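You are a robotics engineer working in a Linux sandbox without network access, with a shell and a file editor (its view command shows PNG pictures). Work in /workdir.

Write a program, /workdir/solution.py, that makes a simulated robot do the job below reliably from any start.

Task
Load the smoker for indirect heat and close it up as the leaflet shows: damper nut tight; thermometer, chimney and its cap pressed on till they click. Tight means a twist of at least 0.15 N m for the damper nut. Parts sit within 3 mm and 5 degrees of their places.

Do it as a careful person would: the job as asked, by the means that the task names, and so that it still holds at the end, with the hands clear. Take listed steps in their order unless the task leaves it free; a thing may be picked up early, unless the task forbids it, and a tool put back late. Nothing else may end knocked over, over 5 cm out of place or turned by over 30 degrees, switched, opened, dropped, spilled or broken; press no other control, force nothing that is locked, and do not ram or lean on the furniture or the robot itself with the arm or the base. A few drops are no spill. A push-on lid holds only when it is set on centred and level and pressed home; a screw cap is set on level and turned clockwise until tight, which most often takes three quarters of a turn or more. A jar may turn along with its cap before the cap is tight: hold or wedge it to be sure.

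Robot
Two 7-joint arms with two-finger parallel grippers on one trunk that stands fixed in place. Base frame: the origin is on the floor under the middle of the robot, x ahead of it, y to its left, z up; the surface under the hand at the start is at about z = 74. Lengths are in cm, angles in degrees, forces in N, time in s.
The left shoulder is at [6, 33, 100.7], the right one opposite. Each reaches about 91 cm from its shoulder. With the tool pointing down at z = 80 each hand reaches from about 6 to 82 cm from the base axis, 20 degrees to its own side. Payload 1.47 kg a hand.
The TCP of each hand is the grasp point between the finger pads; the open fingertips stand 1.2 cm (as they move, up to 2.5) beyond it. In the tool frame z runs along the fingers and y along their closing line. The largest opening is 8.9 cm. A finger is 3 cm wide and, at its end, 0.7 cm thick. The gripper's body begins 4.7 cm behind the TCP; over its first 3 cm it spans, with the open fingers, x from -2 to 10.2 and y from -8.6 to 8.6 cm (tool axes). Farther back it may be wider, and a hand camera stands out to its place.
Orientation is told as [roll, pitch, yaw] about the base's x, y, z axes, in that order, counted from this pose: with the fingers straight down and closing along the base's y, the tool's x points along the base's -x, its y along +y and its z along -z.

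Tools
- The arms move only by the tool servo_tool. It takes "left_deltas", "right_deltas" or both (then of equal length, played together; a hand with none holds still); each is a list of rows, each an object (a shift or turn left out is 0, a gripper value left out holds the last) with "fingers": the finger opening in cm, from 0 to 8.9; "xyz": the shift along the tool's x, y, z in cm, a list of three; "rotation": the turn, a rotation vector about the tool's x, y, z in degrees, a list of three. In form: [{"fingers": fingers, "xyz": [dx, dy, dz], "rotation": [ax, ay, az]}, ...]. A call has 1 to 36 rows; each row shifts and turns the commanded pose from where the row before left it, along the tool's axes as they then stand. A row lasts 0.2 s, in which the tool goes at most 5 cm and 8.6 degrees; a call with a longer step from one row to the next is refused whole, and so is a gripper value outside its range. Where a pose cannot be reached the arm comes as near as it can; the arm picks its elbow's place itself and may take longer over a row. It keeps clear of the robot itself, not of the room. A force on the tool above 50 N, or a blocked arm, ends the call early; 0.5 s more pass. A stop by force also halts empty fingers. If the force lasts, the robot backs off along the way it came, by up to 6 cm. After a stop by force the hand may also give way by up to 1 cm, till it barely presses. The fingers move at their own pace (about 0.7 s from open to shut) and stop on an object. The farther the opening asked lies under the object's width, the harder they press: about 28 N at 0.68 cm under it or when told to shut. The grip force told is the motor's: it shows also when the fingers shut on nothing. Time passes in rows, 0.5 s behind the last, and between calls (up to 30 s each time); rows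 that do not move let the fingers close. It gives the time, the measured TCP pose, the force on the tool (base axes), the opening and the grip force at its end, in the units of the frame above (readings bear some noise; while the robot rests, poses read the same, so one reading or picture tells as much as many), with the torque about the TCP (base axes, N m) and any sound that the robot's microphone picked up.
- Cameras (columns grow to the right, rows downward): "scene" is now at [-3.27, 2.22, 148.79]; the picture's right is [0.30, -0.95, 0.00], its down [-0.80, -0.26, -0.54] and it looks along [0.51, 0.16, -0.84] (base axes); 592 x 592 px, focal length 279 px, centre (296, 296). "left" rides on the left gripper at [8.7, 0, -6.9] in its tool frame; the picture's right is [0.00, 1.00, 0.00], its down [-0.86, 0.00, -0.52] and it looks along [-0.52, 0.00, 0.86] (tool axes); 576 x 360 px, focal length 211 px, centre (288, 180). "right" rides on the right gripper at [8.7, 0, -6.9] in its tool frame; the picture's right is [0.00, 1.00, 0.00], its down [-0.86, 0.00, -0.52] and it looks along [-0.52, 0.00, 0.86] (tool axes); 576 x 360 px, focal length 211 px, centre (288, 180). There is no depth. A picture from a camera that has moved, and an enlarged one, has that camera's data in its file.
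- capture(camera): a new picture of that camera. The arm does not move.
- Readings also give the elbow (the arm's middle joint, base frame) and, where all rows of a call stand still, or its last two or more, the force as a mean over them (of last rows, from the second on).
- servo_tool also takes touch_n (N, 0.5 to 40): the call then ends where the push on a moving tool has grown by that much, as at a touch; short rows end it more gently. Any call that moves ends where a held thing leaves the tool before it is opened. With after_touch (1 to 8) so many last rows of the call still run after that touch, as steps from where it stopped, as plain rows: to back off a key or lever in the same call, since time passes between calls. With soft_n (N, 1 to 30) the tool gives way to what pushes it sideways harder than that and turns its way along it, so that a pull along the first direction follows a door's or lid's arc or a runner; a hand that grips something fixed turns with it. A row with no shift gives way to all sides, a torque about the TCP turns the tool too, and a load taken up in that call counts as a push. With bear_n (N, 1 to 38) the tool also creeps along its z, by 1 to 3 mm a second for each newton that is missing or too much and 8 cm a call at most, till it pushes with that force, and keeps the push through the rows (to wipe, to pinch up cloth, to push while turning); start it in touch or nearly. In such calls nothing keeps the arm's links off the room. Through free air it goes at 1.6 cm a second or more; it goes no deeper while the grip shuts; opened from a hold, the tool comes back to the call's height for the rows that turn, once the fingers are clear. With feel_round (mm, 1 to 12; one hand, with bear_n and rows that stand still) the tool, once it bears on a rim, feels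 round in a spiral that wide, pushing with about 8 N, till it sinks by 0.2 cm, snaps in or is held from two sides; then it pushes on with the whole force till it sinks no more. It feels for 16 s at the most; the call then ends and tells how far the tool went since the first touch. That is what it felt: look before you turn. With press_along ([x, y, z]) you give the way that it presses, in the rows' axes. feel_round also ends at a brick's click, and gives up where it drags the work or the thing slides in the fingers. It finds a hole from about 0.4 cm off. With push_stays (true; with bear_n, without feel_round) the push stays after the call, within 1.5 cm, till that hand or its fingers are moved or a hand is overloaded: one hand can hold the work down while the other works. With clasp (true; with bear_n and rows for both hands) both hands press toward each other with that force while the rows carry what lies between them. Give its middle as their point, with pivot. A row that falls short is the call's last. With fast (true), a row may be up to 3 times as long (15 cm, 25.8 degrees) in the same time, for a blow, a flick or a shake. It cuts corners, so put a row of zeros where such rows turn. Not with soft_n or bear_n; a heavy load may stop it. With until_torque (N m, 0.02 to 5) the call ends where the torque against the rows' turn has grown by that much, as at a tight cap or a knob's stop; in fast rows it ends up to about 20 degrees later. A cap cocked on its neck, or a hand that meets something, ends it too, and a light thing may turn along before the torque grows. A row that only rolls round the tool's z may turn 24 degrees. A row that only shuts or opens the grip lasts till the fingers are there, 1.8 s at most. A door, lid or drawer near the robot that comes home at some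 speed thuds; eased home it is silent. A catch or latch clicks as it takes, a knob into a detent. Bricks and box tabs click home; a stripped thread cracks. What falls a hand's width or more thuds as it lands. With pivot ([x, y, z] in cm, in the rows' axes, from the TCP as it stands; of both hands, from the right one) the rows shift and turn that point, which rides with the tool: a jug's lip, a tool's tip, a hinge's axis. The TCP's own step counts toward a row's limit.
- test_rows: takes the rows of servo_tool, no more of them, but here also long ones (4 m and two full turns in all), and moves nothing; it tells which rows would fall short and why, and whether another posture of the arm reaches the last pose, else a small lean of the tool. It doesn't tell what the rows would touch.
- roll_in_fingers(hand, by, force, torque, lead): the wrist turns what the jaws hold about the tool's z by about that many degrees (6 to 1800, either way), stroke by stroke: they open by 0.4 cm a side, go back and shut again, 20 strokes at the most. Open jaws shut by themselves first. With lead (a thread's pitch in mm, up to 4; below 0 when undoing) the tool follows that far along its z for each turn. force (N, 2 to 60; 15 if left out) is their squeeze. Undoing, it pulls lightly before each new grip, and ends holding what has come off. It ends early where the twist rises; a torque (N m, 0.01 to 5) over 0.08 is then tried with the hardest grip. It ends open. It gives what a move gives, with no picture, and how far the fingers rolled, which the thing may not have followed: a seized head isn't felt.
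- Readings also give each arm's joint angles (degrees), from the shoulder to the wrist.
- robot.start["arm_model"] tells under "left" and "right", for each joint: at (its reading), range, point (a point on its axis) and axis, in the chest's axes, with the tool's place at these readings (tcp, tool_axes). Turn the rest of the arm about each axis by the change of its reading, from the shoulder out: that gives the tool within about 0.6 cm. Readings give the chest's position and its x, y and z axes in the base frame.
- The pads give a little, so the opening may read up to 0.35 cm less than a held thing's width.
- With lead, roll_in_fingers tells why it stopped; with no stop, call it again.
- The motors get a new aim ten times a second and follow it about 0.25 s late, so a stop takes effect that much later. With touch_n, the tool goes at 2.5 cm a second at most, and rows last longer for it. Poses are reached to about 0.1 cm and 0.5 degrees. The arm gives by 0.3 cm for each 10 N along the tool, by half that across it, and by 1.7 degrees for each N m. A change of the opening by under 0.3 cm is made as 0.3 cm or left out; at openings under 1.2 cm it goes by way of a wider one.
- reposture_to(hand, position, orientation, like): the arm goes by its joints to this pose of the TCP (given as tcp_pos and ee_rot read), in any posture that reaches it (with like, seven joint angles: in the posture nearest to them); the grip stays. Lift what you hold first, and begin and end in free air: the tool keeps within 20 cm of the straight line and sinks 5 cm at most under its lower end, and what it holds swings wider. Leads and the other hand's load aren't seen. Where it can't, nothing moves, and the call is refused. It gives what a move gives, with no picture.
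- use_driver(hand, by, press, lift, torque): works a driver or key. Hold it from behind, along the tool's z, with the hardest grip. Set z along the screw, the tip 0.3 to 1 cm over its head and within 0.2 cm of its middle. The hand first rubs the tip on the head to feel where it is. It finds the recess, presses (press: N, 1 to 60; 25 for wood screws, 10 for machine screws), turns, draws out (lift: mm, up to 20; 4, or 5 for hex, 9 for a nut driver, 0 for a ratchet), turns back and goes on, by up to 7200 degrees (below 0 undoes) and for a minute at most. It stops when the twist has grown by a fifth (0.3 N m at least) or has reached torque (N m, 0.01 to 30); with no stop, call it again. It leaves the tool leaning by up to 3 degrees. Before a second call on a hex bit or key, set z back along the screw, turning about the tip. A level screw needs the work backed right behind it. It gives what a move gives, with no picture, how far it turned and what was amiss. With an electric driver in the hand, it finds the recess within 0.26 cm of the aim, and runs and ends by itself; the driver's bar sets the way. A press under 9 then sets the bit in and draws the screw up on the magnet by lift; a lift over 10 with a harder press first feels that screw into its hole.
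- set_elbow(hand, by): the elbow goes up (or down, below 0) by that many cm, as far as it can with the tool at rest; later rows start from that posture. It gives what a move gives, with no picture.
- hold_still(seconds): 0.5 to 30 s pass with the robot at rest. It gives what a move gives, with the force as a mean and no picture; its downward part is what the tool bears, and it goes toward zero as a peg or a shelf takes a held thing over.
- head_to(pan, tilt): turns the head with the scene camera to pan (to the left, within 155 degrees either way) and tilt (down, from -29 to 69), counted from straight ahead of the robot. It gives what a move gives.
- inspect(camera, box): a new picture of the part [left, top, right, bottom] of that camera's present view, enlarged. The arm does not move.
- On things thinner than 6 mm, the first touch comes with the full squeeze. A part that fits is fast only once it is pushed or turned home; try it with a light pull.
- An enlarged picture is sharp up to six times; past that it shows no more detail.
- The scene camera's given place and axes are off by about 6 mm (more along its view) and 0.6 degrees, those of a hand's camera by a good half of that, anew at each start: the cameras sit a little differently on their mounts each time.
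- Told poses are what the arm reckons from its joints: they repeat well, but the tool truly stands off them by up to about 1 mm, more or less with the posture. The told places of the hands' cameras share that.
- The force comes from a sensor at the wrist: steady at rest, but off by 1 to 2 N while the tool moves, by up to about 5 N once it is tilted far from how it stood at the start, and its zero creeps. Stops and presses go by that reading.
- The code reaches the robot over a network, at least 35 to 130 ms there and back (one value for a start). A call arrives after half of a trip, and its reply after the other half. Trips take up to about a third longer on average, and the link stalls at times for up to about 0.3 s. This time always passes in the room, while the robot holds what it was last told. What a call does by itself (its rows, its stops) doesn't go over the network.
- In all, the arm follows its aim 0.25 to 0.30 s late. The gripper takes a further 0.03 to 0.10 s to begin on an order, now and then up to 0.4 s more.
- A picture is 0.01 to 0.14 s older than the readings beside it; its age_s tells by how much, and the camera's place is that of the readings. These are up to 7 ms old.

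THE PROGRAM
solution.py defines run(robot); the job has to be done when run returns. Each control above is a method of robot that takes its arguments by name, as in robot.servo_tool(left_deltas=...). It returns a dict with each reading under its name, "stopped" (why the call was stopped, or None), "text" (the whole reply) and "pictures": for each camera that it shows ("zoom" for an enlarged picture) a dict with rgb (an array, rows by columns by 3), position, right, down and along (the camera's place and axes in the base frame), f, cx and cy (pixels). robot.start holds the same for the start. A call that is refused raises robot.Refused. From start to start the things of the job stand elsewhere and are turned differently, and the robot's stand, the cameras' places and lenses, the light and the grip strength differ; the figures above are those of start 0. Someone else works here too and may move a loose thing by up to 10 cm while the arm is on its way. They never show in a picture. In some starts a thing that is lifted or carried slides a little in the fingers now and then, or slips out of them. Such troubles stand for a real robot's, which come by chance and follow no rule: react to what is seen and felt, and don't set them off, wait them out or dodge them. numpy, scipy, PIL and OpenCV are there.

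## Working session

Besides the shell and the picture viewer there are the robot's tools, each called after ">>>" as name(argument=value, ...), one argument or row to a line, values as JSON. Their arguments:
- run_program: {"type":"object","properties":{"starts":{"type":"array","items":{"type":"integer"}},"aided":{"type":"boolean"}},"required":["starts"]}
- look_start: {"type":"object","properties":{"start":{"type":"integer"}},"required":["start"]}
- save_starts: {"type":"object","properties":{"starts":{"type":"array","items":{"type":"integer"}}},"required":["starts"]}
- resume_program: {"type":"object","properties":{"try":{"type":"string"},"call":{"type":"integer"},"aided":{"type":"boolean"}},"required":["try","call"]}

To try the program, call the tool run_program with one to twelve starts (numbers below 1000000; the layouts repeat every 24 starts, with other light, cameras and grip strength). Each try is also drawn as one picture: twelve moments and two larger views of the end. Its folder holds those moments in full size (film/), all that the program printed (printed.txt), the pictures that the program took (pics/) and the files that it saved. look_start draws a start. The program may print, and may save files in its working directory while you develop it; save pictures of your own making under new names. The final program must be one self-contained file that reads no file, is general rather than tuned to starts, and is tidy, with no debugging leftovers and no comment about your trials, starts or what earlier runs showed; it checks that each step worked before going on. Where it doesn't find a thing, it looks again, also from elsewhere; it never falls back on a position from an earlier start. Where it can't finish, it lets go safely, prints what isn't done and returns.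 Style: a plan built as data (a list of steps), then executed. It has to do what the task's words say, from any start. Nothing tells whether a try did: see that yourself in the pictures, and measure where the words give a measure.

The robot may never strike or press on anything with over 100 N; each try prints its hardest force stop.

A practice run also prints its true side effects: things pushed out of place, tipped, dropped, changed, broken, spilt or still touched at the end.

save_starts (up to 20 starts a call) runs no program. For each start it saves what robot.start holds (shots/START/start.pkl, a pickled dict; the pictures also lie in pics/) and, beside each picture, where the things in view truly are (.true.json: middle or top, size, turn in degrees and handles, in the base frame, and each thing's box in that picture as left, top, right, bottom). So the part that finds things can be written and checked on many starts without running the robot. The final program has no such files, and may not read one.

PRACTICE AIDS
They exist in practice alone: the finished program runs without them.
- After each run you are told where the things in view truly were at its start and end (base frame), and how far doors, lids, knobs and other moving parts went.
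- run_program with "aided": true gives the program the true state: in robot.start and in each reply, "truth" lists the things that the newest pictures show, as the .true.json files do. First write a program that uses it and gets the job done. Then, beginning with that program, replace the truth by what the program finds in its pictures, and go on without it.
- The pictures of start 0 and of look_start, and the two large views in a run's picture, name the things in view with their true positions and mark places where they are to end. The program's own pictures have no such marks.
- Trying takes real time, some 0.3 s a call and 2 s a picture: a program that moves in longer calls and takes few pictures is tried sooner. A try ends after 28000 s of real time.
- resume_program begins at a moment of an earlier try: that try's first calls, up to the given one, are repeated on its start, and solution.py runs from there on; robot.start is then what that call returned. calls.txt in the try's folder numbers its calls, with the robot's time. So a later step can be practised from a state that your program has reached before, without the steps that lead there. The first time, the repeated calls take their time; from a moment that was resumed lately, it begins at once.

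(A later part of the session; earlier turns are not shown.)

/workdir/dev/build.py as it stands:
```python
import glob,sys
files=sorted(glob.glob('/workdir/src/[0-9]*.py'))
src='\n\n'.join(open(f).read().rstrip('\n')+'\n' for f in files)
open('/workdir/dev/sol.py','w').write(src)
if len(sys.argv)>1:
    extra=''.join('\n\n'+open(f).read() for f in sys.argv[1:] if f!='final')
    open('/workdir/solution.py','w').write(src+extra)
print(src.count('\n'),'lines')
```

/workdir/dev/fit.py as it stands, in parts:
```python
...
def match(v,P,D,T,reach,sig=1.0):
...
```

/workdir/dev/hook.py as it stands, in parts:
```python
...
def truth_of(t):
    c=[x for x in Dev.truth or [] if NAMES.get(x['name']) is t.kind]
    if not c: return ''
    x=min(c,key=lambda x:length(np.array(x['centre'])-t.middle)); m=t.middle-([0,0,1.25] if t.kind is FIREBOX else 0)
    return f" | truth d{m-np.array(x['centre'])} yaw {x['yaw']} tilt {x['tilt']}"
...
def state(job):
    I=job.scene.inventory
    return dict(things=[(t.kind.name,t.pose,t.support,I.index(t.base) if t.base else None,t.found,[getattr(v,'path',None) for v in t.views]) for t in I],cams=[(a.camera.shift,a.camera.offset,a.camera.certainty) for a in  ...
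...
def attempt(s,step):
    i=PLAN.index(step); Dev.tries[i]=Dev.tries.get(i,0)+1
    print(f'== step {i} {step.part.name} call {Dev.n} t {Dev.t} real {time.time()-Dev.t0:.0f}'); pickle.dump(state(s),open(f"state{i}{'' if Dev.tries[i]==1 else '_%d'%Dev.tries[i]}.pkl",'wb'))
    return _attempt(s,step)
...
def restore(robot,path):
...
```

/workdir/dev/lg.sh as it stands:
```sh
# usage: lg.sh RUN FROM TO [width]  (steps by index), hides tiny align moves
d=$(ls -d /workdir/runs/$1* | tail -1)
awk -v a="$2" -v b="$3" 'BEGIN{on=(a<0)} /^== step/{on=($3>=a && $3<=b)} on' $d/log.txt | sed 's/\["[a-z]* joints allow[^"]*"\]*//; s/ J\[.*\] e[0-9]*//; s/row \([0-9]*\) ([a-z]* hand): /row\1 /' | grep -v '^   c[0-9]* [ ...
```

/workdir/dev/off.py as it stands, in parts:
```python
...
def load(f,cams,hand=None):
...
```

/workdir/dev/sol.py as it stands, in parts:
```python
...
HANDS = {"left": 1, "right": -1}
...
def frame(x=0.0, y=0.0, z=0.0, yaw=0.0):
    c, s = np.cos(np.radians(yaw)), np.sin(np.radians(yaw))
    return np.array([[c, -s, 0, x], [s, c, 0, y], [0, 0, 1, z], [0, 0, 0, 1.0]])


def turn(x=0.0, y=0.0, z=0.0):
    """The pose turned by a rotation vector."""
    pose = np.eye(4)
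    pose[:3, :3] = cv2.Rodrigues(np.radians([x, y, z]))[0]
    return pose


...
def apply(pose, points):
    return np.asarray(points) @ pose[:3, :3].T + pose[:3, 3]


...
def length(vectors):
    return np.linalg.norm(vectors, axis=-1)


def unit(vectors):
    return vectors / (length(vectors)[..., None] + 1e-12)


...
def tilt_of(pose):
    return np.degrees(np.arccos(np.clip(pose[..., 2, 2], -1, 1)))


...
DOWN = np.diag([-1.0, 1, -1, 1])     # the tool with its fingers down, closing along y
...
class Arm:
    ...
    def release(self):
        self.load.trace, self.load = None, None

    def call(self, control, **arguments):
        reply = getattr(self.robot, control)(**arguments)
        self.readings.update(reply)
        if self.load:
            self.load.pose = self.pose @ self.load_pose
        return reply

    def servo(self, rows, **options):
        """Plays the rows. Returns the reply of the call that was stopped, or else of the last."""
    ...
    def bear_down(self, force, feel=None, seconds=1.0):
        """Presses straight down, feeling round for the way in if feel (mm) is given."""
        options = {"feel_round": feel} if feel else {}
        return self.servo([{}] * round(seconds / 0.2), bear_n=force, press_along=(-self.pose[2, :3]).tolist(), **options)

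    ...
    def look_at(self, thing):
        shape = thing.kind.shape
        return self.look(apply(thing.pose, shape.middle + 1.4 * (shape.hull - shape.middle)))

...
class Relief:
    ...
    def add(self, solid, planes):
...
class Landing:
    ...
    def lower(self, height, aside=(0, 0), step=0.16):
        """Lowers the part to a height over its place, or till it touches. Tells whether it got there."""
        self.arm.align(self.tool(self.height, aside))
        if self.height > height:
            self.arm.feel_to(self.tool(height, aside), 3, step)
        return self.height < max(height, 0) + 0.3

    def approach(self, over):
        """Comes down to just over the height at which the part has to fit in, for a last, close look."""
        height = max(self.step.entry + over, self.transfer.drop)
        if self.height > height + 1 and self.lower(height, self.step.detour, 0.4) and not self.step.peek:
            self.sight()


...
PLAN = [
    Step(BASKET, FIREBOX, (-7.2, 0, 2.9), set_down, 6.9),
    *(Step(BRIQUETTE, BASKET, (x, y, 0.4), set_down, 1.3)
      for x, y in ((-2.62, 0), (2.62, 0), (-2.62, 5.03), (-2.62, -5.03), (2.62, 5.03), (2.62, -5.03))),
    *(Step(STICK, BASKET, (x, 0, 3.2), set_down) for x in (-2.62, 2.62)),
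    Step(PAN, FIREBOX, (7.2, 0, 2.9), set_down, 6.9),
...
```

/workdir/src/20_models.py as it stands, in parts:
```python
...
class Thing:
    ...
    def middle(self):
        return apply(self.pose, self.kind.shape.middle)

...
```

View /workdir/runs/018_start33/film.png

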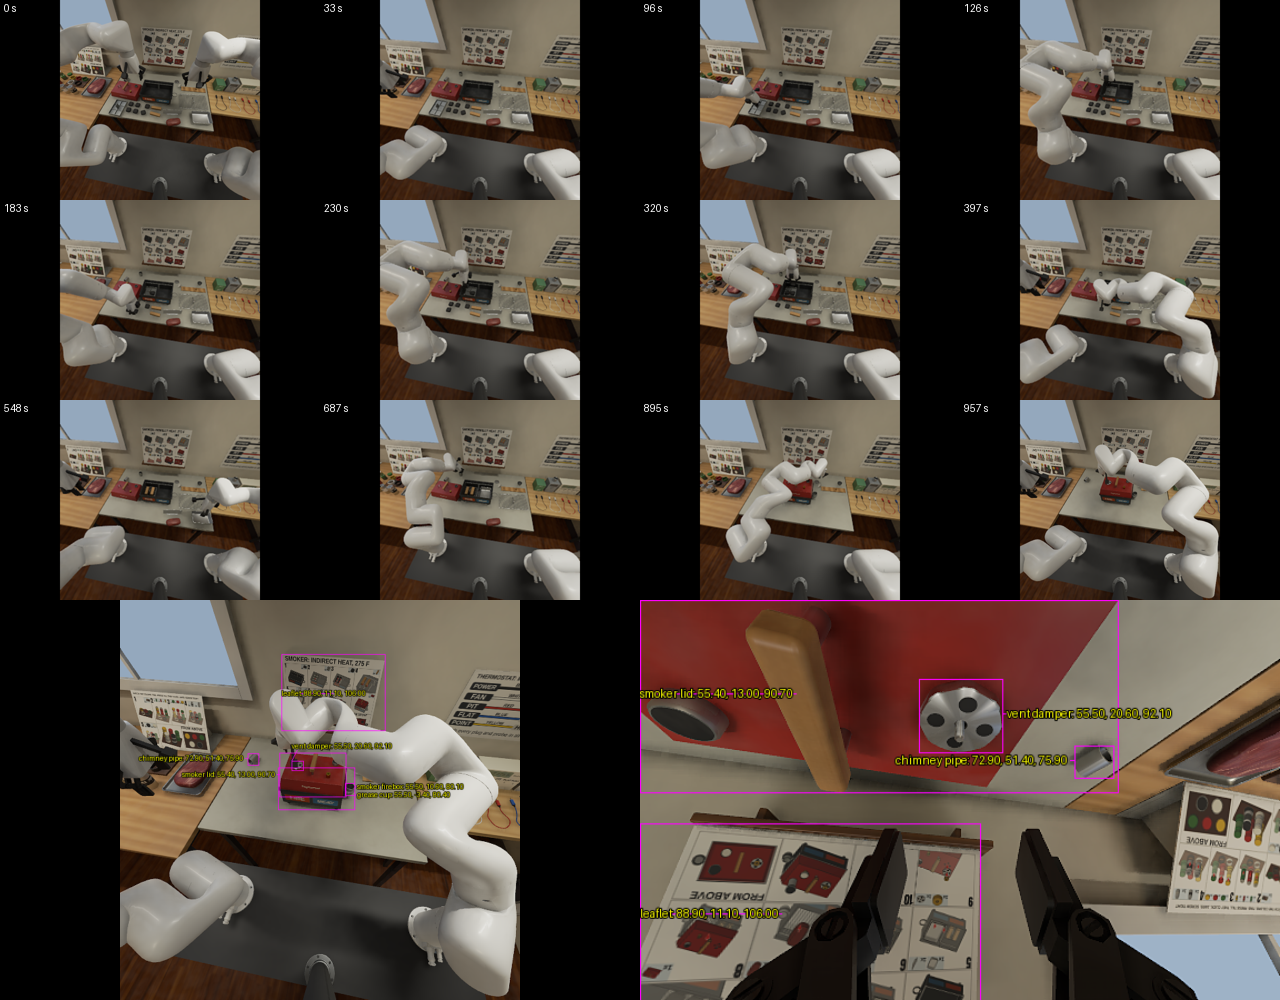

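```bash
cd /workdir && cat > dev/e2.py <<'E'
ATTEMPTS=2
def say(l,what,r=None): print('  >>',what,'height %.2f'%l.height, r and {k:v for k,v in r.items() if not k.startswith(('left_','right_','chest','head','truth','text','pictures'))}, truth_of(l.part))
def snap(l): l.arm.look_at(l.part); say(l,'snap')
def thread_on(l):
    arm=l.arm; l.approach(0.8); say(l,'approached')
    l.lower(0); say(l,'touched'); snap(l)
    r=arm.bear_down(6,feel=3); say(l,'felt',r); snap(l)
    for k in range(3):
        r=arm.servo([{'rotation':[0,0,10]}]*3+[{}],bear_n=4); say(l,'turned 30',r)
    snap(l); part=arm.load; arm.release()
    for k in range(6):
        r=arm.call('roll_in_fingers',hand=arm.name,by=360,force=15,torque=0.2,lead=1.5); say(l,'rolled',r); snap(l)
        if r['stopped']: break
    arm.load=part
def press_on(l):
    arm=l.arm; l.approach(0.8); say(l,'approached')
    l.lower(-0.3); say(l,'touched'); snap(l)
    if l.height>l.step.entry-.3: r=arm.bear_down(6,feel=4); say(l,'felt',r); snap(l)
    for f in (8,15,22,30,36):
        r=arm.bear_down(f); say(l,f'pressed {f}',r)
        if 'click' in r['text']: break
    snap(l)
PLAN[16:]=[s._replace(seat=thread_on if i==0 else press_on) for i,s in enumerate(PLAN[16:])]
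def experiment(robot):
    job=restore(robot,'/workdir/runs/018_start33/state16.pkl')
    for s in PLAN[16:]:
        try: job.attempt(s); 
        except Setback as e: print('SETBACK',e)
        except Exception: traceback.print_exc(file=sys.stdout); return
        if s not in job.placed:
            p=[t for t in job.scene.inventory if t.kind is s.part][0]
            if length(p.middle[:2]-apply(job.placed[PLAN[14]].pose,s.place)[:2])>2:
                try: job.attempt(s)
                except Setback as e: print('SETBACK',e)
    pickle.dump(state(job),open('state20.pkl','wb'))
E
python dev/build.py dev/hook.py dev/e2.py
```

```text
1859 lines
```

>>> resume_program(
  try="018_start33",
  call=674,
  aided=true,
)

```text
start 33: the program ran to its end; ended at 1532 s after 264 calls; force stops 0; side effects: none; picture: runs/019_start33/film.png
truly, at the start (base frame, cm): smoker firebox middle [55.5, 10.6, 80.1], turned -90.0 degrees; charcoal basket middle [36.8, 45.8, 77.0], turned -94.0 degrees; charcoal briquette middle [35.8, 35.6, 75.4], turned -87.0 degrees; charcoal briquette middle [35.4, 29.1, 75.4], turned -94.0 degrees; charcoal briquette middle [35.2, 22.0, 75.4], turned -65.0 degrees; charcoal briquette middle [42.1, 35.5, 75.4], turned -92.0 degrees; charcoal briquette middle [42.0, 29.0, 75.4], turned 175.0 degrees; charcoal briquette middle [42.0, 20.0, 75.4], turned -93.0 degrees; hickory stick middle [35.3, 11.5, 75.2], turned -8.0 degrees; hickory stick middle [41.6, 11.5, 75.2], turned -2.0 degrees; heat baffle middle [39.0, -3.1, 77.2], turned 7.0 degrees; drip pan middle [37.5, -27.1, 76.1], turned 6.0 degrees; cooking grate middle [55.1, -21.3, 75.9], turned -85.0 degrees; peppered brisket piece middle [30.5, -4.5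, 76.0], turned -162.0 degrees; smoker lid middle [56.8, 44.2, 79.2], turned -95.0 degrees; vent damper middle [79.6, -4.9, 74.4], turned -112.0 degrees
truly, at the end (base frame, cm): smoker firebox middle [55.5, 10.6, 80.1], turned -90.0 degrees; charcoal basket middle [55.5, 20.1, 79.9], turned -90.0 degrees; charcoal briquette middle [60.7, 17.6, 78.7], turned -89.0 degrees; charcoal briquette middle [55.5, 22.6, 78.7], turned -90.0 degrees; charcoal briquette middle [55.5, 17.5, 78.7], turned -90.0 degrees; charcoal briquette middle [50.5, 17.5, 78.7], turned -89.0 degrees; charcoal briquette middle [50.4, 22.7, 78.7], turned -90.0 degrees; charcoal briquette middle [60.4, 22.8, 78.7], turned -88.0 degrees; hickory stick middle [55.6, 17.6, 81.3], turned 90.0 degrees; hickory stick middle [55.3, 22.8, 81.3], turned -89.0 degrees; heat baffle middle [55.4, 13.0, 80.1], turned 90.0 degrees; drip pan middle [55.4, 5.7, 79.0], turned 90.0 degrees; cooking grate middle [55.6, 13.1, 85.7], turned -90.0 degrees; peppered brisket piece middle [55.6, 5.9, 86.3], turned -90.0 degrees; smoker lid middle [55.4, 13.1, 90.7], turned -90.0 degrees; vent damper middle [55.5, 20.7, 92.1], turned -90.0 degrees
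```

```bash
cd /workdir; sh dev/lg.sh 019_start33 16 16 330 | head -60
```

```text
== step 16 damper nut call 675 t 0 real 1
c677 r 35 p[25.92,-51.97,109.93] r[0.3,-0.1,-100.1] F[0.9,-0.3,-1.0] w5.55 g0.0 
c679 l 28 p[71.61,13.69,94.4] r[-0.1,31.0,99.9] F[-0.6,0.7,0.5] w8.87 g0.0 
c682 l 10 p[73.33,8.98,94.76] r[0.3,16.2,140.3] F[-0.4,0.3,0.6] w8.87 g0.1 
c685 l 12 p[73.52,10.29,94.7] r[0.0,16.5,-160.1] F[-1.0,0.5,0.9] w8.87 g0.0 
 freely v[1, 2, 3] 1.4s damper nut [72.31 9.75 74.8] yaw -0 tilt 0 sup 0.61 
 choose 0.1s damper nut [72.31 9.75 74.8] yaw -0 tilt 0 sup 0.61 None
 choose 0.1s damper nut [72.31 9.75 74.8] yaw -0 tilt 0 sup 0.61 None
 choose 0.1s damper nut [72.31 9.75 74.8] yaw -0 tilt 0 sup 0.61 None
 choose 0.1s damper nut [72.31 9.75 74.8] yaw -0 tilt 0 sup 0.61 None
 choose 0.1s damper nut [72.31 9.75 74.8] yaw -0 tilt 0 sup 0.61 left cost 8.71 open 3.3 drop 0.00 tilts 15/65 tip[-0.27 -1. 0.71] to [35.48 8.8 74.64]
c690 l 22 p[72.12,9.36,83.16] r[0.3,15.0,74.9] F[-0.4,0.3,0.2] w3.29 g0.1 
 refit v4 damper nut s0.55 n4 at[72.3 9.74 74.8] yaw -0.1 tilt 0.0 d[-0.01 -0.01 -0.]
c693 l 9 t4 p[72.22,9.39,79.56] r[-0.1,14.8,74.4] F[-0.7,0.1,0.6] w3.29 g0.1 
 refit v5 damper nut s0.54 n5 at[72.3 9.74 74.8] yaw -0.3 tilt 0.0 d[-0. -0.01 -0.]
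c695 l 7 t4 p[72.17,9.34,77.22] r[-0.4,15.3,74.8] F[-0.5,0.4,0.7] w3.29 g0.1 
c701 l 3 p[72.2,9.36,78.13] r[0.0,15.4,74.9] F[-0.5,0.4,0.1] w2.51 g16.2 
c702 l 3 p[72.13,9.35,81.12] r[0.0,15.4,74.9] F[-0.4,-0.1,-0.2] w2.51 g16.3 
 load v7 damper nut at[-1.04 -0. 2.14] s0.69 
c705 l 34 p[35.58,6.71,81.88] r[-24.6,62.1,-121.8] F[-1.1,-0.5,1.3] w2.51 g16.8 
 load v8 damper nut at[-1.04 -0. 2.14] s0.57 
c709 l 35 t3 p[35.54,6.8,77.1] r[-25.4,61.7,-123.0] F[-1.3,0.0,2.0] w2.51 g16.0 row34 TOUCH 
c711 l 4 p[35.55,6.81,79.13] r[-25.3,61.7,-123.0] F[-1.4,-0.3,1.5] w3.07 g0.1 
c712 l 4 p[35.53,6.79,85.11] r[-25.3,61.7,-123.0] F[-1.4,-0.4,1.5] w3.07 g0.0 
 refit v9 damper nut GONE s0.27 n0 at[35.48 8.19 75.16] yaw 179.8 tilt 50.0 d[0. 0. 0.]
c715 l 12 p[36.24,12.62,92.58] r[-0.1,1.3,-99.6] F[-0.7,0.2,0.8] w8.87 g0.2 
c718 l 17 p[39.63,6.62,92.61] r[-0.1,1.4,160.0] F[-0.7,0.1,0.7] w8.87 g0.0 
c721 l 14 p[34.18,0.69,91.34] r[0.1,-10.5,79.9] F[-0.8,0.1,0.9] w8.87 g0.1 
 refit v10,12,11 firebox s0.76 n6 at[55.56 10.71 81.44] yaw -90.0 tilt 0.0 d[-0. 0.01 0.] | truth d[0.06 0.11 0.09] yaw -90.0 tilt 0
 search 1 least 0.55 0.6s: damper nut [35.39 9.66 74.8] yaw 1 tilt 0 sup 0.63
== step 16 damper nut call 722 t 1036.4 real 58
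c724 l 7 p[34.99,7.28,86.79] r[-0.1,1.1,79.9] F[-0.8,0.0,0.8] w8.87 g0.0 
c727 l 12 p[30.83,7.97,86.0] r[0.1,-10.6,19.9] F[-0.9,0.4,1.0] w8.87 g0.2 
c730 l 28 p[34.7,9.37,87.02] r[0.0,16.4,-159.9] F[-1.2,0.8,1.1] w8.87 g0.1 
 freely v[13, 14, 15] 1.3s damper nut [35.34 9.68 74.71] yaw -1 tilt 2 sup 0.57 
 choose 0.1s damper nut [35.34 9.68 74.71] yaw -1 tilt 2 sup 0.57 left cost 0.00 open 4.4 drop 0.00 tilts 2/0 tip[0. 0. 0.45] to [55.54 20.49 92.5]
c735 l 12 p[35.3,9.73,83.9] r[-0.6,1.9,134.2] F[-0.7,0.3,0.6] w4.4 g0.1 
 refit v16 damper nut s0.59 n4 at[35.34 9.69 74.71] yaw -2.3 tilt 2.0 d[0. 0.01 -0.]
c737 l 12 t4 p[35.32,9.65,79.3] r[-0.2,1.6,134.3] F[-1.2,0.7,0.8] w4.4 g0.1 
 refit v17 damper nut s0.61 n5 at[35.33 9.69 74.71] yaw -1.1 tilt 2.0 d[-0. -0. 0.]
c742 l 7 t4 p[35.24,9.71,76.92] r[-0.3,2.3,134.8] F[-0.7,0.5,1.1] w4.4 g0.0 
c748 l 3 p[35.3,9.71,77.9] r[-0.3,2.3,134.8] F[-0.9,0.5,0.5] w2.57 g16.3 
c749 l 3 p[35.32,9.75,80.9] r[-0.3,2.3,134.8] F[-0.9,0.7,0.2] w2.57 g15.9 
 load v19 damper nut at[-0.04 0. 2.18] s0.71 
c752 l 19 p[55.54,20.39,100.45] r[-0.2,-0.1,135.2] F[-0.9,0.4,0.6] w2.51 g16.4 
 load v20 damper nut at[-0.04 0. 2.18] s0.82 
 refit v20 lid s0.85 n1 at[55.54 13. 90.65] yaw -89.9 tilt 0.0 d[0. 0.01 -0.] | truth d[0.14 0. -0.05] yaw -90.0 tilt 0
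c757 l 8 t3 p[55.53,20.49,97.57] r[-0.2,-0.2,134.7] F[-1.2,0.2,-0.2] w2.51 g16.1 
 load v21 damper nut at[-0.04 0. 2.18] s0.72 
 refit v21 lid s0.84 n1 at[55.54 13. 90.65] yaw -89.9 tilt 0.0 d[-0. -0.01 -0.] | truth d[0.14 -0. -0.05] yaw -90.0 tilt 0
 >> approached height 2.09 None 
c759 l 14 t3 p[55.47,20.47,95.98] r[0.2,0.2,135.2] F[-1.4,-0.2,0.5] w2.51 g15.6 row12 TOUCH 
 >> touched height 0.50 None 
 >> snap height 0.50 None 
c761 l 5 {'bear_n': 6,'feel_round': 3} p[55.42,20.4,95.89] r[-0.4,0.6,135.3] F[0.2,-0.2,0.4] w2.51 g16.1 row5 it sank and bears again,or is held from two sides; the commanded pose is now the measured one ['the left tool went since the first touch: [-0.15,-0.1,-0.07]']
 >> felt height 0.41 {'stopped': 'stopped in row5 it sank and bears again, or is held from two sides; the commanded pose is now the measured one', 'time_s': 1093.4, "left joints allow a turn about the tool's z of": [140.0, -250.0], 'the left tool went since the first touch': [-0.15, -0.1, -0.07], 'stopped in row 5 (left hand)': 
 >> snap height 0.41 None 
c763 l 4 {'bear_n': 4} p[55.4,20.38,95.88] r[-0.5,0.2,105.3] F[-2.6,0.7,4.8] w2.51 g15.1 
 >> turned 30 height 0.40 {'stopped': None, 'time_s': 1095.0, "left joints allow a turn about the tool's z of": [110.0, -280.0]} 
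c764 l 4 {'bear_n': 4} p[55.33,20.38,95.87] r[-0.7,0.0,75.2] F[-1.0,0.2,3.1] w2.51 g16.1 
```

```bash
cd /workdir && awk '/^== step 16/{n++} n>=2' runs/019_start33/log.txt | awk '/>> felt/{f=1} /^== step 17/{f=0} f' | sed 's/ J\[.*\] e[0-9]*//; s/"left joints allow[^]]*\]//' | cut -c1-700 | head -50
```

```text
  >> felt height 0.41 {'stopped': 'stopped in row 5 (left hand): it sank and bears again, or is held from two sides; the commanded pose is now the measured one', 'time_s': 1093.4, , 'the left tool went since the first touch': [-0.15, -0.1, -0.07], 'stopped in row 5 (left hand)': 'it sank and bears again, or is held from two sides; the commanded pose is now the measured one'} 
  >> snap height 0.41 None 
   c763 1095s l 4 {'bear_n': 4} p[55.4,20.38,95.88] r[-0.5,0.2,105.3] F[-2.6,0.7,4.8] T[-0.03,-0.14,0.01] w2.51 g15.1  
  >> turned 30 height 0.40 {'stopped': None, 'time_s': 1095.0, } 
   c764 1096s l 4 {'bear_n': 4} p[55.33,20.38,95.87] r[-0.7,0.0,75.2] F[-1.0,0.2,3.1] T[-0.02,-0.16,0.01] w2.51 g16.1  
  >> turned 30 height 0.39 {'stopped': None, 'time_s': 1096.5, } 
   c765 1098s l 4 {'bear_n': 4} p[55.31,20.4,95.85] r[-0.4,-0.2,45.3] F[-4.2,0.8,4.5] T[-0.03,-0.2,0.01] w2.51 g15.8  
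  >> turned 30 height 0.37 {'stopped': None, 'time_s': 1098.0, } 
  >> snap height 0.37 None 
   c767 1125s l roll_in_fingers {'by': 360,'force': 15,'torque': 0.2,'lead': 1.5} p[55.35,20.46,95.74] r[-0.9,-0.3,45.3] F[-0.9,0.3,0.3] T[0.0,-0.17,-0.01] w3.84 g0.1  ['fingers rolled: 360.0','strokes: 3']
  >> rolled height 0.26 {'stopped': None, 'time_s': 1125.1, 'fingers rolled': 360.0, 'strokes': 3} 
  >> snap height 0.26 None 
   c769 1152s l roll_in_fingers {'by': 360,'force': 15,'torque': 0.2,'lead': 1.5} p[55.34,20.41,95.64] r[-0.7,0.0,45.4] F[-0.9,0.5,0.6] T[-0.04,-0.16,0.0] w3.84 g0.1  ['fingers rolled: 360.0','strokes: 3']
  >> rolled height 0.16 {'stopped': None, 'time_s': 1152.2, 'fingers rolled': 360.0, 'strokes': 3} 
  >> snap height 0.16 None 
   c771 1180s l roll_in_fingers {'by': 360,'force': 15,'torque': 0.2,'lead': 1.5} p[55.43,20.38,95.53] r[-0.5,-0.2,45.4] F[-0.6,0.4,0.5] T[-0.02,-0.13,-0.01] w3.84 g0.1  ['fingers rolled: 360.0','strokes: 3']
  >> rolled height 0.05 {'stopped': None, 'time_s': 1179.7, 'fingers rolled': 360.0, 'strokes': 3} 
  >> snap height 0.05 None 
   c773 1206s l roll_in_fingers {'by': 360,'force': 15,'torque': 0.2,'lead': 1.5} p[55.35,20.41,95.43] r[-0.6,0.0,45.2] F[-0.9,0.4,0.2] T[-0.03,-0.17,-0.01] w3.84 g0.1  ['fingers rolled: 360.0','strokes: 3']
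  >> rolled height -0.05 {'stopped': None, 'time_s': 1206.5, 'fingers rolled': 360.0, 'strokes': 3} 
  >> snap height -0.05 None 
   c775 1234s l roll_in_fingers {'by': 360,'force': 15,'torque': 0.2,'lead': 1.5} p[55.42,20.43,95.29] r[-0.4,0.4,44.7] F[-0.9,0.5,0.8] T[-0.05,-0.16,-0.02] w3.84 g0.1  ['fingers rolled: 360.0','strokes: 3']
  >> rolled height -0.19 {'stopped': None, 'time_s': 1233.7, 'fingers rolled': 360.0, 'strokes': 3} 
  >> snap height -0.19 None 
   c777 1268s l roll_in_fingers {'by': 360,'force': 15,'torque': 0.2,'lead': 1.5} p[55.42,20.39,95.21] r[0.5,0.5,170.3] F[-1.4,0.3,0.6] T[-0.02,-0.24,-0.01] w3.84 g0.2 the twist at the wrist rose to the torque asked for ['fingers rolled: 284.0','strokes: 4']
  >> rolled height -0.27 {'stopped': 'the twist at the wrist rose to the torque asked for', 'time_s': 1267.6, 'fingers rolled': 284.0, 'strokes': 4} 
  >> snap height -0.27 None 
   c779 1269s l 2  p[55.42,20.39,95.21] r[0.5,0.5,170.3] F[-1.3,0.5,0.5] T[-0.04,-0.22,-0.01] w4.37 g0.2  
   c780 1270s l 4  p[55.4,20.39,97.27] r[0.5,0.5,170.3] F[-1.5,0.5,0.2] T[-0.05,-0.24,0.0] w4.37 g0.0  
   c781 1272s l 4  p[55.39,20.41,103.2] r[0.5,0.5,170.3] F[-1.0,0.4,0.4] T[-0.03,-0.18,-0.01] w4.37 g0.1  
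  refit v31 damper nut s0.56 n1 at[55.56 20.37 93.3 ] yaw -89.7 tilt 0.0 d[ 0.03 -0.12  0.  ]
damper nut: 1.3 mm and 0.0 degrees off its place
  >> felt height -0.08 {'stopped': 'stopped in row 5 (left hand): it sank and bears again, or is held from two sides; the commanded pose is now the measured one', 'time_s': 1447.7, , 'the left tool went since the first touch': [-0.18, -0.24, -1.15], 'hardest press of base, trunk or arm so far': '50 N', 'stops so far': 1, 'stopped in row 5 (left hand)': 'it sank and bears again, or is held from two sides; the commanded pose is now the measured one'} 
  >> snap height -0.08 None 
   c883 1450s l 5 {'bear_n': 8} p[59.7,5.19,96.5] r[0.9,-44.9,-105.7] F[-2.3,2.2,8.2] T[-0.16,0.08,0.02] w3.88 g26.2  ['hardest press of base,trunk or arm so far: 50 N']
  >> pressed 8 height -0.10 {'stopped': None, 'time_s': 1449.5, , 'hardest press of base, trunk or arm so far': '50 N', 'stops so far': 1} 
   c884 1451s l 5 {'bear_n': 15} p[59.71,5.22,96.47] r[1.0,-45.1,-105.9] F[-5.1,3.6,15.4] T[-0.2,0.22,-0.02] w3.88 g25.3  ['hardest press of base,trunk or arm so far: 50 N']
  >> pressed 15 height -0.13 {'stopped': None, 'time_s': 1451.2, , 'hardest press of base, trunk or arm so far': '50 N', 'stops so far': 1} 
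   c885 1453s l 5 {'bear_n': 22} p[59.74,5.14,95.79] r[1.4,-45.3,-106.2] F[-4.4,1.5,16.0] T[-0.2,0.14,-0.01] w3.88 g24.7  ['hardest press of base,trunk or arm so far: 50 N']
  >> pressed 22 height -0.81 {'stopped': None, 'time_s': 1452.8, , 'hardest press of base, trunk or arm so far': '50 N', 'stops so far': 1} 
   c886 1454s l 5 {'bear_n': 30} p[59.77,5.17,94.44] r[1.1,-45.4,-105.9] F[-5.1,2.6,22.2] T[-0.23,0.42,0.05] w3.91 g25.7  ['heard: snap','hardest press of base,trunk or arm so far: 50 N']
  >> pressed 30 height -2.16 {'stopped': None, 'time_s': 1454.5, , 'heard': 'snap', 'hardest press of base, trunk or arm so far': '50 N', 'stops so far': 1} 
   c887 1456s l 5 {'bear_n': 36} p[59.78,5.17,94.41] r[0.9,-45.7,-106.0] F[-10.2,4.6,37.0] T[-0.2,0.84,0.0] w3.88 g25.1  ['hardest press of base,trunk or arm so far: 50 N']
  >> pressed 36 height -2.19 {'stopped': None, 'time_s': 1456.2, , 'hardest press of base, trunk or arm so far': '50 N', 'stops so far': 1} 
  >> snap height -2.19 None 
   c889 1458s l 2  p[59.82,5.18,94.4] r[0.3,-45.8,-105.5] F[-0.4,0.7,-0.5] T[-0.14,-0.12,0.08] w4.4 g0.1  ['hardest press of base,trunk or arm so far: 50 N']
   c890 1460s l 4  p[59.77,5.15,94.36] r[0.6,-44.9,-105.4] F[-0.4,0.5,5.8] T[-0.13,0.03,0.08] w4.43 g0.8  ['hardest press of base,trunk or arm so far: 50 N']
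SETBACK the left arm did not get there: it fell short
== step 19 chimney cap call 890 t 1459.9 real 499
   c892 1466s l 28  p[25.82,51.95,109.62] r[-0.2,-0.2,100.0] F[-0.7,0.9,0.2] T[-0.11,-0.13,0.0] w4.4 g0.1  ['hardest press of base,trunk or arm so far: 50 N']
```

```bash
cd /workdir && sh dev/lg.sh 019_start33 17 19 260 | grep -v "^c[0-9]* [lr] [0-9]* p" | sed 's/"left joints allow[^]]*\]//; s/"right joints allow[^]]*\]//' | head -120
```

```text
== step 17 thermometer call 782 t 1272.0 real 340
 freely v[32, 33, 34] 1.6s thermometer [72.58 -8.82 75.18] yaw -87 tilt 49 sup 0.55 
 choose 0.2s thermometer [72.58 -8.82 75.18] yaw -87 tilt 49 sup 0.55 left cost 3.79 open 5.5 drop 0.00 tilts 49/0 tip[0. 0. 1.8] to [51.36 6.39 91.7]
 refit v35 thermometer s0.60 n4 at[72.68 -8.81 75.18] yaw -86.0 tilt 49.0 d[0.09 0. 0.]
 TRUTH moved smoker lid [55.4 13. 90.7] -> [55.2 12.9 91.] tilt 2 call 801
 TRUTH moved vent damper [55.5 20.6 92.1] -> [55.2 20.5 92.4] tilt 2 call 801
SETBACK the left arm did not get there: stopped in row2 the arm was blocked (forearm on something outside); the commanded pose is now the measured one
== step 17 thermometer call 803 t 1318.5 real 372
 TRUTH moved smoker lid [55.2 12.9 91.] -> [55.4 12.9 90.7] tilt 0 call 805
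 TRUTH moved vent damper [55.2 20.5 92.4] -> [55.4 20.5 92.1] tilt 0 call 805
 freely v[36, 37, 38] 1.8s thermometer [72.62 -8.8 75.18] yaw -90 tilt 49 sup 0.54 
 choose 0.1s thermometer [72.62 -8.8 75.18] yaw -90 tilt 49 sup 0.54 None
 choose 0.1s thermometer [72.62 -8.8 75.18] yaw -90 tilt 49 sup 0.54 right cost 3.38 open 6.1 drop 0.00 tilts 12/45 tip[-0.61 0.16 2.06] to [35.46 0.19 74.]
 refit v39 thermometer s0.61 n4 at[72.63 -8.8 75.18] yaw -89.3 tilt 49.0 d[0.01 0. 0.]
c820 r 12 t4 p[72.36,-7.76,79.95] r[-11.7,2.8,79.7] F[1.0,-0.5,-0.7] w6.04 g0.0 ['hardest press of base,trunk or arm so far: 50 N']
 refit v40 thermometer s0.61 n5 at[72.64 -8.8 75.18] yaw -89.5 tilt 49.0 d[0. -0. 0.]
c825 r 7 t4 p[72.3,-7.83,77.4] r[-11.6,2.9,80.2] F[1.2,-0.4,-0.7] w6.04 g0.0 ['hardest press of base,trunk or arm so far: 50 N']
 load v42 thermometer at[0.79 -0. 2.31] s0.66 
 load v43 thermometer at[0.79 -0. 2.31] s0.65 
c834 r 35 t3 p[36.06,-0.74,77.66] r[0.1,-45.2,119.7] F[0.9,1.2,-1.2] w4.31 g24.9 row35 TOUCH ['hardest press of base,trunk or arm so far: 50 N']
 refit v44 thermometer s0.67 n1 at[35.5 0.21 75.55] yaw -45.9 tilt 0.0 d[0.05 0.02 0.]
== step 18 chimney pipe call 838 t 1376.9 real 416
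 freely v[45, 46, 47] 1.7s chimney pipe [72.98 51.42 75.81] yaw 166 tilt 90 sup 0.62 
 choose 0.2s chimney pipe [72.98 51.42 75.81] yaw 166 tilt 90 sup 0.62 left cost 5.20 open 5.7 drop 0.00 tilts 45/45 tip[-0.42 0. 2.12] to [59.56 4.2 97.]
 refit v48 chimney pipe s0.43 n4 at[72.98 51.42 75.81] yaw 166.0 tilt 90.1 d[-0. -0. 0.]
c858 l 12 t4 p[70.76,52.03,79.5] r[0.1,45.1,166.3] F[-1.5,0.8,0.9] w5.67 g0.0 ['hardest press of base,trunk or arm so far: 50 N']
 refit v49 chimney pipe s0.67 n5 at[72.97 51.42 75.81] yaw 166.1 tilt 90.1 d[-0.01 0. 0.]
c863 l 7 t4 p[70.8,51.93,77.04] r[0.1,45.1,166.3] F[-0.9,1.0,0.8] w5.67 g0.1 ['hardest press of base,trunk or arm so far: 50 N']
 load v51 chimney pipe at[0.71 0. 2.47] s0.78 
 load v52 chimney pipe at[0.71 0. 2.47] s0.73 
 refit v52 lid s0.72 n1 at[55.51 13. 90.65] yaw -90.1 tilt 0.0 d[-0.03 0.01 -0.] | truth d[0.11 0.1 -0.05] yaw -90.0 tilt 0
c877 l 8 t3 p[59.84,5.39,98.66] r[-0.1,-45.0,-105.0] F[0.0,0.4,-0.8] w3.88 g25.3 ['hardest press of base,trunk or arm so far: 50 N']
 load v53 chimney pipe at[0.71 0. 2.47] s0.87 
 refit v53 lid s0.69 n1 at[55.51 12.99 90.65] yaw -90.1 tilt 0.0 d[-0. -0.01 -0.] | truth d[0.11 0.09 -0.05] yaw -90.0 tilt 0
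 >> approached height 2.06 None 
c879 l 15 t3 p[59.82,5.4,97.65] r[0.0,-45.0,-105.0] F[0.0,0.8,0.3] w3.88 g24.8 row10 TOUCH ['hardest press of base,trunk or arm so far: 50 N']
 >> touched height 1.05 None 
 >> snap height 1.05 None 
c881 l 5 {'bear_n': 6,'feel_round': 4} p[59.66,5.18,96.52] r[0.6,-44.7,-105.4] F[-0.2,1.0,0.1] w3.88 g25.4 row5 it sank and bears again,or is held from two sides; the commanded pose is now the measured one ['the left tool went since the first touch: [-0.18,-0.
 >> felt height -0.08 {'stopped': 'stopped in row5 it sank and bears again, or is held from two sides; the commanded pose is now the measured one', 'time_s': 1447.7, , 'the left tool went since t
 >> snap height -0.08 None 
c883 l 5 {'bear_n': 8} p[59.7,5.19,96.5] r[0.9,-44.9,-105.7] F[-2.3,2.2,8.2] w3.88 g26.2 ['hardest press of base,trunk or arm so far: 50 N']
 >> pressed 8 height -0.10 {'stopped': None, 'time_s': 1449.5, , 'hardest press of base, trunk or arm so far': '50 N', 'stops so far': 1} 
c884 l 5 {'bear_n': 15} p[59.71,5.22,96.47] r[1.0,-45.1,-105.9] F[-5.1,3.6,15.4] w3.88 g25.3 ['hardest press of base,trunk or arm so far: 50 N']
 >> pressed 15 height -0.13 {'stopped': None, 'time_s': 1451.2, , 'hardest press of base, trunk or arm so far': '50 N', 'stops so far': 1} 
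c885 l 5 {'bear_n': 22} p[59.74,5.14,95.79] r[1.4,-45.3,-106.2] F[-4.4,1.5,16.0] w3.88 g24.7 ['hardest press of base,trunk or arm so far: 50 N']
 >> pressed 22 height -0.81 {'stopped': None, 'time_s': 1452.8, , 'hardest press of base, trunk or arm so far': '50 N', 'stops so far': 1} 
c886 l 5 {'bear_n': 30} p[59.77,5.17,94.44] r[1.1,-45.4,-105.9] F[-5.1,2.6,22.2] w3.91 g25.7 ['heard: snap','hardest press of base,trunk or arm so far: 50 N']
 >> pressed 30 height -2.16 {'stopped': None, 'time_s': 1454.5, , 'heard': 'snap', 'hardest press of base, trunk or arm so far': '50 N', 'stops so far': 1} 
c887 l 5 {'bear_n': 36} p[59.78,5.17,94.41] r[0.9,-45.7,-106.0] F[-10.2,4.6,37.0] w3.88 g25.1 ['hardest press of base,trunk or arm so far: 50 N']
 >> pressed 36 height -2.19 {'stopped': None, 'time_s': 1456.2, , 'hardest press of base, trunk or arm so far': '50 N', 'stops so far': 1} 
 >> snap height -2.19 None 
SETBACK the left arm did not get there: it fell short
== step 19 chimney cap call 890 t 1459.9 real 499
 freely v[57, 58, 59] 1.9s chimney cap [79.75 -29.49 75.8] yaw -3 tilt 0 sup 0.82 
 choose 0.1s chimney cap [79.75 -29.49 75.8] yaw -3 tilt 0 sup 0.82 right cost 1.36 open 6.5 drop 0.00 tilts 15/15 tip[0.25 0.07 1.38] to [59.49 4.19 96.04]
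 refit v60 chimney cap s0.87 n4 at[79.74 -29.49 75.8] yaw -3.0 tilt 0.0 d[-0.01 -0. -0.]
c907 r 12 t4 p[79.39,-29.52,80.19] r[-0.2,14.9,-168.0] F[0.9,0.2,-0.7] w6.57 g0.0 ['hardest press of base,trunk or arm so far: 50 N']
 refit v61 chimney cap s0.83 n5 at[79.74 -29.49 75.8] yaw -3.0 tilt 0.0 d[0. 0. -0.]
c909 r 7 t4 p[79.44,-29.63,77.61] r[0.4,15.2,-168.0] F[0.8,0.2,-0.8] w6.57 g0.1 ['hardest press of base,trunk or arm so far: 50 N']
 load v63 chimney cap at[-0.11 0. 1.89] s0.88 
 load v64 chimney cap at[-0.11 0. 1.89] s0.86 
 refit v64 firebox s0.67 n6 at[55.55 10.7 81.44] yaw -90.0 tilt 0.0 d[-0.01 -0.01 0.] | truth d[0.05 0.1 0.09] yaw -90.0 tilt 0
 refit v64 lid s0.76 n1 at[55.5 13.03 90.65] yaw -89.9 tilt 0.0 d[-0. 0.04 -0.] | truth d[0.1 -0.07 -0.05] yaw -90.0 tilt 0
c927 r 8 t3 p[59.14,4.12,101.5] r[-0.1,15.1,-164.9] F[0.9,0.2,-0.9] w4.77 g24.9 ['hardest press of base,trunk or arm so far: 50 N']
 load v65 chimney cap at[-0.11 0. 1.89] s0.85 
 refit v65 firebox s0.73 n6 at[55.56 10.69 81.44] yaw -90.0 tilt 0.0 d[0.01 -0.01 0.] | truth d[0.06 0.09 0.09] yaw -90.0 tilt 0
 refit v65 lid s0.77 n1 at[55.51 13.01 90.65] yaw -90.0 tilt 0.0 d[0.01 -0.01 -0.] | truth d[0.11 -0.09 -0.05] yaw -90.0 tilt 0
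 >> approached height 1.81 None 
c929 r 14 t3 p[59.09,4.15,99.82] r[0.3,14.6,-164.8] F[0.7,1.0,0.1] w4.77 g24.0 row14 TOUCH ['hardest press of base,trunk or arm so far: 50 N']
 >> touched height 0.13 None 
 >> snap height 0.13 None 
c931 r 5 {'bear_n': 8} p[59.13,4.16,99.78] r[0.1,15.0,-164.8] F[-2.3,0.5,8.7] w4.8 g24.6 ['hardest press of base,trunk or arm so far: 50 N']
 >> pressed 8 height 0.09 {'stopped': None, 'time_s': 1521.0, , 'hardest press of base, trunk or arm so far': '50 N', 'stops so far': 1} 
c932 r 5 {'bear_n': 15} p[59.12,4.21,99.65] r[0.1,15.1,-164.7] F[-4.5,-0.9,13.7] w4.77 g24.9 ['heard: snap','hardest press of base,trunk or arm so far: 50 N']
 >> pressed 15 height -0.04 {'stopped': None, 'time_s': 1522.7, , 'heard': 'snap', 'hardest press of base, trunk or arm so far': '50 N', 'stops so far': 1} 
c933 r 5 {'bear_n': 22} p[59.28,4.23,99.11] r[-0.1,15.6,-164.8] F[-2.9,-0.6,17.5] w4.77 g24.5 ['hardest press of base,trunk or arm so far: 50 N']
 >> pressed 22 height -0.58 {'stopped': None, 'time_s': 1524.4, , 'hardest press of base, trunk or arm so far': '50 N', 'stops so far': 1} 
c934 r 5 {'bear_n': 30} p[59.38,4.27,97.56] r[-0.1,15.7,-164.8] F[0.4,1.1,17.2] w4.71 g23.7 ['hardest press of base,trunk or arm so far: 50 N']
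 >> pressed 30 height -2.13 {'stopped': None, 'time_s': 1526.0, , 'hardest press of base, trunk or arm so far': '50 N', 'stops so far': 1} 
c935 r 5 {'bear_n': 36} p[59.38,4.28,95.38] r[-0.4,16.4,-164.8] F[-3.7,-0.2,24.2] w4.28 g16.3 ['hardest press of base,trunk or arm so far: 50 N']
 >> pressed 36 height -4.31 {'stopped': None, 'time_s': 1528.3, , 'hardest press of base, trunk or arm so far': '50 N', 'stops so far': 1} 
 >> snap height -4.31 None 
SETBACK the right arm did not get there: it fell short
END calls 938 t 1532.4 real 568
```

```bash
cd /workdir && grep -E "^   c(79[0-9]|80[0-5]) " runs/019_start33/log.txt | cut -c1-230; python - <<'E'
import pickle,numpy as np
np.set_printoptions(precision=2,suppress=True)
s=pickle.load(open('/workdir/runs/018_start33/start0.pkl','rb'))
m=s['arm_model']['left']
for k,v in m.items(): print(k,v)
print(s['left_elbow'],s['chest position'])
E
ls runs/019_start33/film | head -20
```

```text
   c790 1290s l 33  p[25.91,51.88,110.34] r[-0.1,-0.2,100.0] F[-0.8,0.1,0.6] T[0.02,-0.16,-0.01] w8.87 g0.0 J[-37,-39,-4,128,-3,91,-120] e127  
   c792 1297s r 29  p[71.8,-13.56,86.37] r[0.0,-10.6,80.1] F[0.9,0.0,-0.9] T[0.02,0.13,0.04] w8.83 g0.0 J[25,48,-19,68,27,65,101] e117  
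   c795 1306s r 29  p[25.92,-52.05,109.88] r[-0.1,0.4,-100.1] F[1.4,-0.1,-0.9] T[0.01,0.2,0.01] w8.83 g0.1 J[21,-55,-35,126,-28,102,-87] e121  
   c799 1314s l 36  p[73.02,-6.43,84.29] r[-0.7,49.2,92.9] F[-0.2,1.1,-0.3] T[-0.14,-0.13,0.03] w5.49 g0.1 J[6,64,30,58,27,45,-88] e109  ['the left forearm leant on something,up to 18 N']
   c801 1316s l 2  p[72.95,-6.35,84.73] r[-1.5,49.1,92.8] F[-0.1,1.0,-0.5] T[-0.16,-0.12,0.0] w5.49 g0.0 J[6,63,30,60,28,44,-89] e110  ['the left forearm leant on something,up to 32 N','hardest press of base,trunk or arm so far: 3
   c802 1317s l 2  p[73.02,-6.29,84.59] r[-1.4,48.8,93.0] F[-0.2,1.1,-0.2] T[-0.13,-0.11,0.03] w5.49 g0.0 J[6,63,30,60,28,44,-88] e110  ['the left forearm leant on something,up to 41 N','hardest press of base,trunk or arm so far: 
   c803 1318s l 2  p[73.13,-6.28,84.77] r[-1.6,49.0,93.1] F[-0.4,1.1,0.0] T[-0.11,-0.14,0.04] w5.49 g0.1 J[6,63,30,60,28,44,-88] e110 row 2 (left hand): the arm was blocked (forearm on something outside); the commanded pose is now
   c805 1322s l 12  p[69.62,-6.34,94.77] r[0.0,31.0,140.1] F[-1.0,1.0,0.4] T[-0.1,-0.16,-0.01] w8.87 g0.2 J[34,37,-4,80,12,32,-17] e121  ['the left forearm leant on something,up to 8 N','hardest press of base,trunk or arm so far: 
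at [74.19, -33.68, -45.42, 116.8, -23.28, 88.41, -145.35]
range [[-175.0, 175.0], [-116.0, 118.0], [-175.0, 175.0], [-3.0, 181.0], [-175.0, 175.0], [-95.0, 178.0], [-175.0, 175.0]]
point [[6.0, 33.0, 0.0], [6.0, 33.0, 0.0], [1.57, 48.63, 24.38], [6.01, 46.7, 26.43], [36.06, 29.62, 32.59], [36.06, 29.62, 32.59], [42.31, 25.3, 22.89]]
axis [[0.0, 0.0, -1.0], [0.9622, 0.2725, 0.0], [0.1511, -0.5336, -0.8322], [0.5138, 0.7616, -0.395], [-0.8219, 0.5689, 0.0277], [0.5691, 0.8223, 0.0001], [-0.0001, -0.0001, 1.0]]
slides [False, False, False, False, False, False, False]
tcp [42.31, 25.3, 7.91]
tool_axes [[-1.0, 0.0007, -0.0001], [0.0007, 1.0, 0.0001], [0.0001, 0.0001, -1.0]]
[6.01, 46.7, 127.1] [0.01, 0.0, 100.7]
00_0s.png
01_71s.png
02_108s.png
03_183s.png
04_259s.png
05_357s.png
06_493s.png
07_687s.png
08_895s.png
09_1125s.png
10_1341s.png
11_1532s.png
```

```bash
cd /workdir && cat > dev/fk.py <<'E'
import sys,re,glob,pickle,json
sys.path.insert(0,'/workdir/dev')
from sol import *
np.set_printoptions(precision=1,suppress=True,linewidth=160)
S=pickle.load(open('/workdir/runs/018_start33/start0.pkl','rb'))
def fk(h,J):
    m=S['arm_model'][h]; T=frame(z=100.7); out=[]
    for a,j,p,ax in zip(m['at'],J,m['point'],m['axis']):
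        out.append((apply(T,p),T[:3,:3]@ax)); T=T@frame(*p)@turn(*(np.array(ax)*(j-a)))@frame(*-np.array(p))
    return out,apply(T,m['tcp'])
def rows(pat):
    for f in glob.glob(pat):
        for l in open(f):
            m=re.match(r'   c(\d+) \d+s ([lr]) .*? p(\[.*?\]) r(\[.*?\]) .*J(\[.*?\]) e(\d+)',l)
            if m:
                P=frame(*json.loads(m[3])); P[:3,:3]=Rotation.from_euler('xyz',json.loads(m[4]),degrees=True).as_matrix()
                yield f,int(m[1]),{'l':'left','r':'right'}[m[2]],P@DOWN,json.loads(m[5])
def est(h,P):
    sh=np.array([6,33*HANDS[h],100.7]); along=P[:3,2]; fl=P[:3,3]-24.7*along; back=sh-fl
    W=fl+7.6*unit(back-(back@along)*along); out=W-sh; r=length(out)
    dip=np.arccos(np.clip((35.1**2+r**2-29.8**2)/(70.2*r),-1,1))+np.radians(12.7)-np.arcsin(out[2]/r)
    d=np.r_[-unit(out[:2])*np.cos(dip),np.sin(dip)]
    return W,d
if __name__=='__main__':
    o,t=fk('left',[6,64,30,58,27,45,-88]); print(t,'W',o[4][0],'ax5',o[4][1],'ax6',o[5][1],'E',o[3][0])
    H=np.array([[55.4+s,13,95.8] for s in np.linspace(-5,5,11)]); 
    for q in H[::2]:
        v=q-o[4][0]; print(q,'along',round(v@o[4][1],1),'side',round(v@o[5][1],1),'perp',round(length(v-(v@o[4][1])*o[4][1]),1))
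    E=[];seen=set()
    for f,c,h,P,J in rows('/workdir/runs/01[789]*/log.txt'):
        if tuple(J) in seen: continue
        seen.add(tuple(J)); o,t=fk(h,J); W,d=est(h,P); ax=o[4][1]; ax=ax*np.sign(ax@(o[3][0]-o[4][0]))
        E.append([*(W-o[4][0]),*(W+20*d-o[4][0]-20*ax),tilt_of(P@DOWN),length(t-P[:3,3]),o[4][0][2]])
    E=np.array(E); print(len(E))
    for lo,hi in((0,5),(5,25),(25,40),(40,90)):
        e=E[(E[:,6]>=lo)&(E[:,6]<hi)]; print(lo,hi,len(e),'W xy',np.percentile(length(e[:,:2]),[50,95,100]),'z',np.percentile(e[:,2],[0,5,50,95,100]),'F20 xy',np.percentile(length(e[:,3:5]),[50,95,100]),'z',np.percentile(e[:,5],[0,5,50,95,100]))
E
python dev/fk.py
```

```text
[73.2 -6.6 85.1] W [ 64.1  11.7 100.9] ax5 [-0.7  0.5  0.4] ax6 [ 0.   0.7 -0.8] E [ 33.9  27.4 109.4]
[50.4 13.  95.8] along 8.8 side 4.6 perp 11.8
[52.4 13.  95.8] along 7.3 side 4.6 perp 10.6
[54.4 13.  95.8] along 5.8 side 4.6 perp 9.4
[56.4 13.  95.8] along 4.3 side 4.6 perp 8.3
[58.4 13.  95.8] along 2.8 side 4.6 perp 7.2
[60.4 13.  95.8] along 1.3 side 4.6 perp 6.3
3099
0 5 1659 W xy [1.6 4.7 9.4] z [-0.8 -0.4  0.   0.4  0.8] F20 xy [ 4.5 15.9 30.4] z [-0.4 -0.1  0.4  5.1 14.5]
5 25 809 W xy [1.4 5.  7.9] z [-2.9 -1.3 -0.2  0.4  0.9] F20 xy [ 2.4 11.6 20.3] z [-1.9 -0.7  0.1  3.5 11.4]
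25 40 596 W xy [1.5 4.7 6.3] z [-4.4 -2.8 -0.4  0.8  2. ] F20 xy [ 3.3 14.1 20.6] z [-2.4 -1.4  0.1  6.7 13.7]
40 90 35 W xy [3.4 5.9 6. ] z [-5.8 -5.7 -3.1  3.   3.1] F20 xy [ 5.1 16.  16.3] z [-3.2 -3.1 -1.4 16.  16.2]
```

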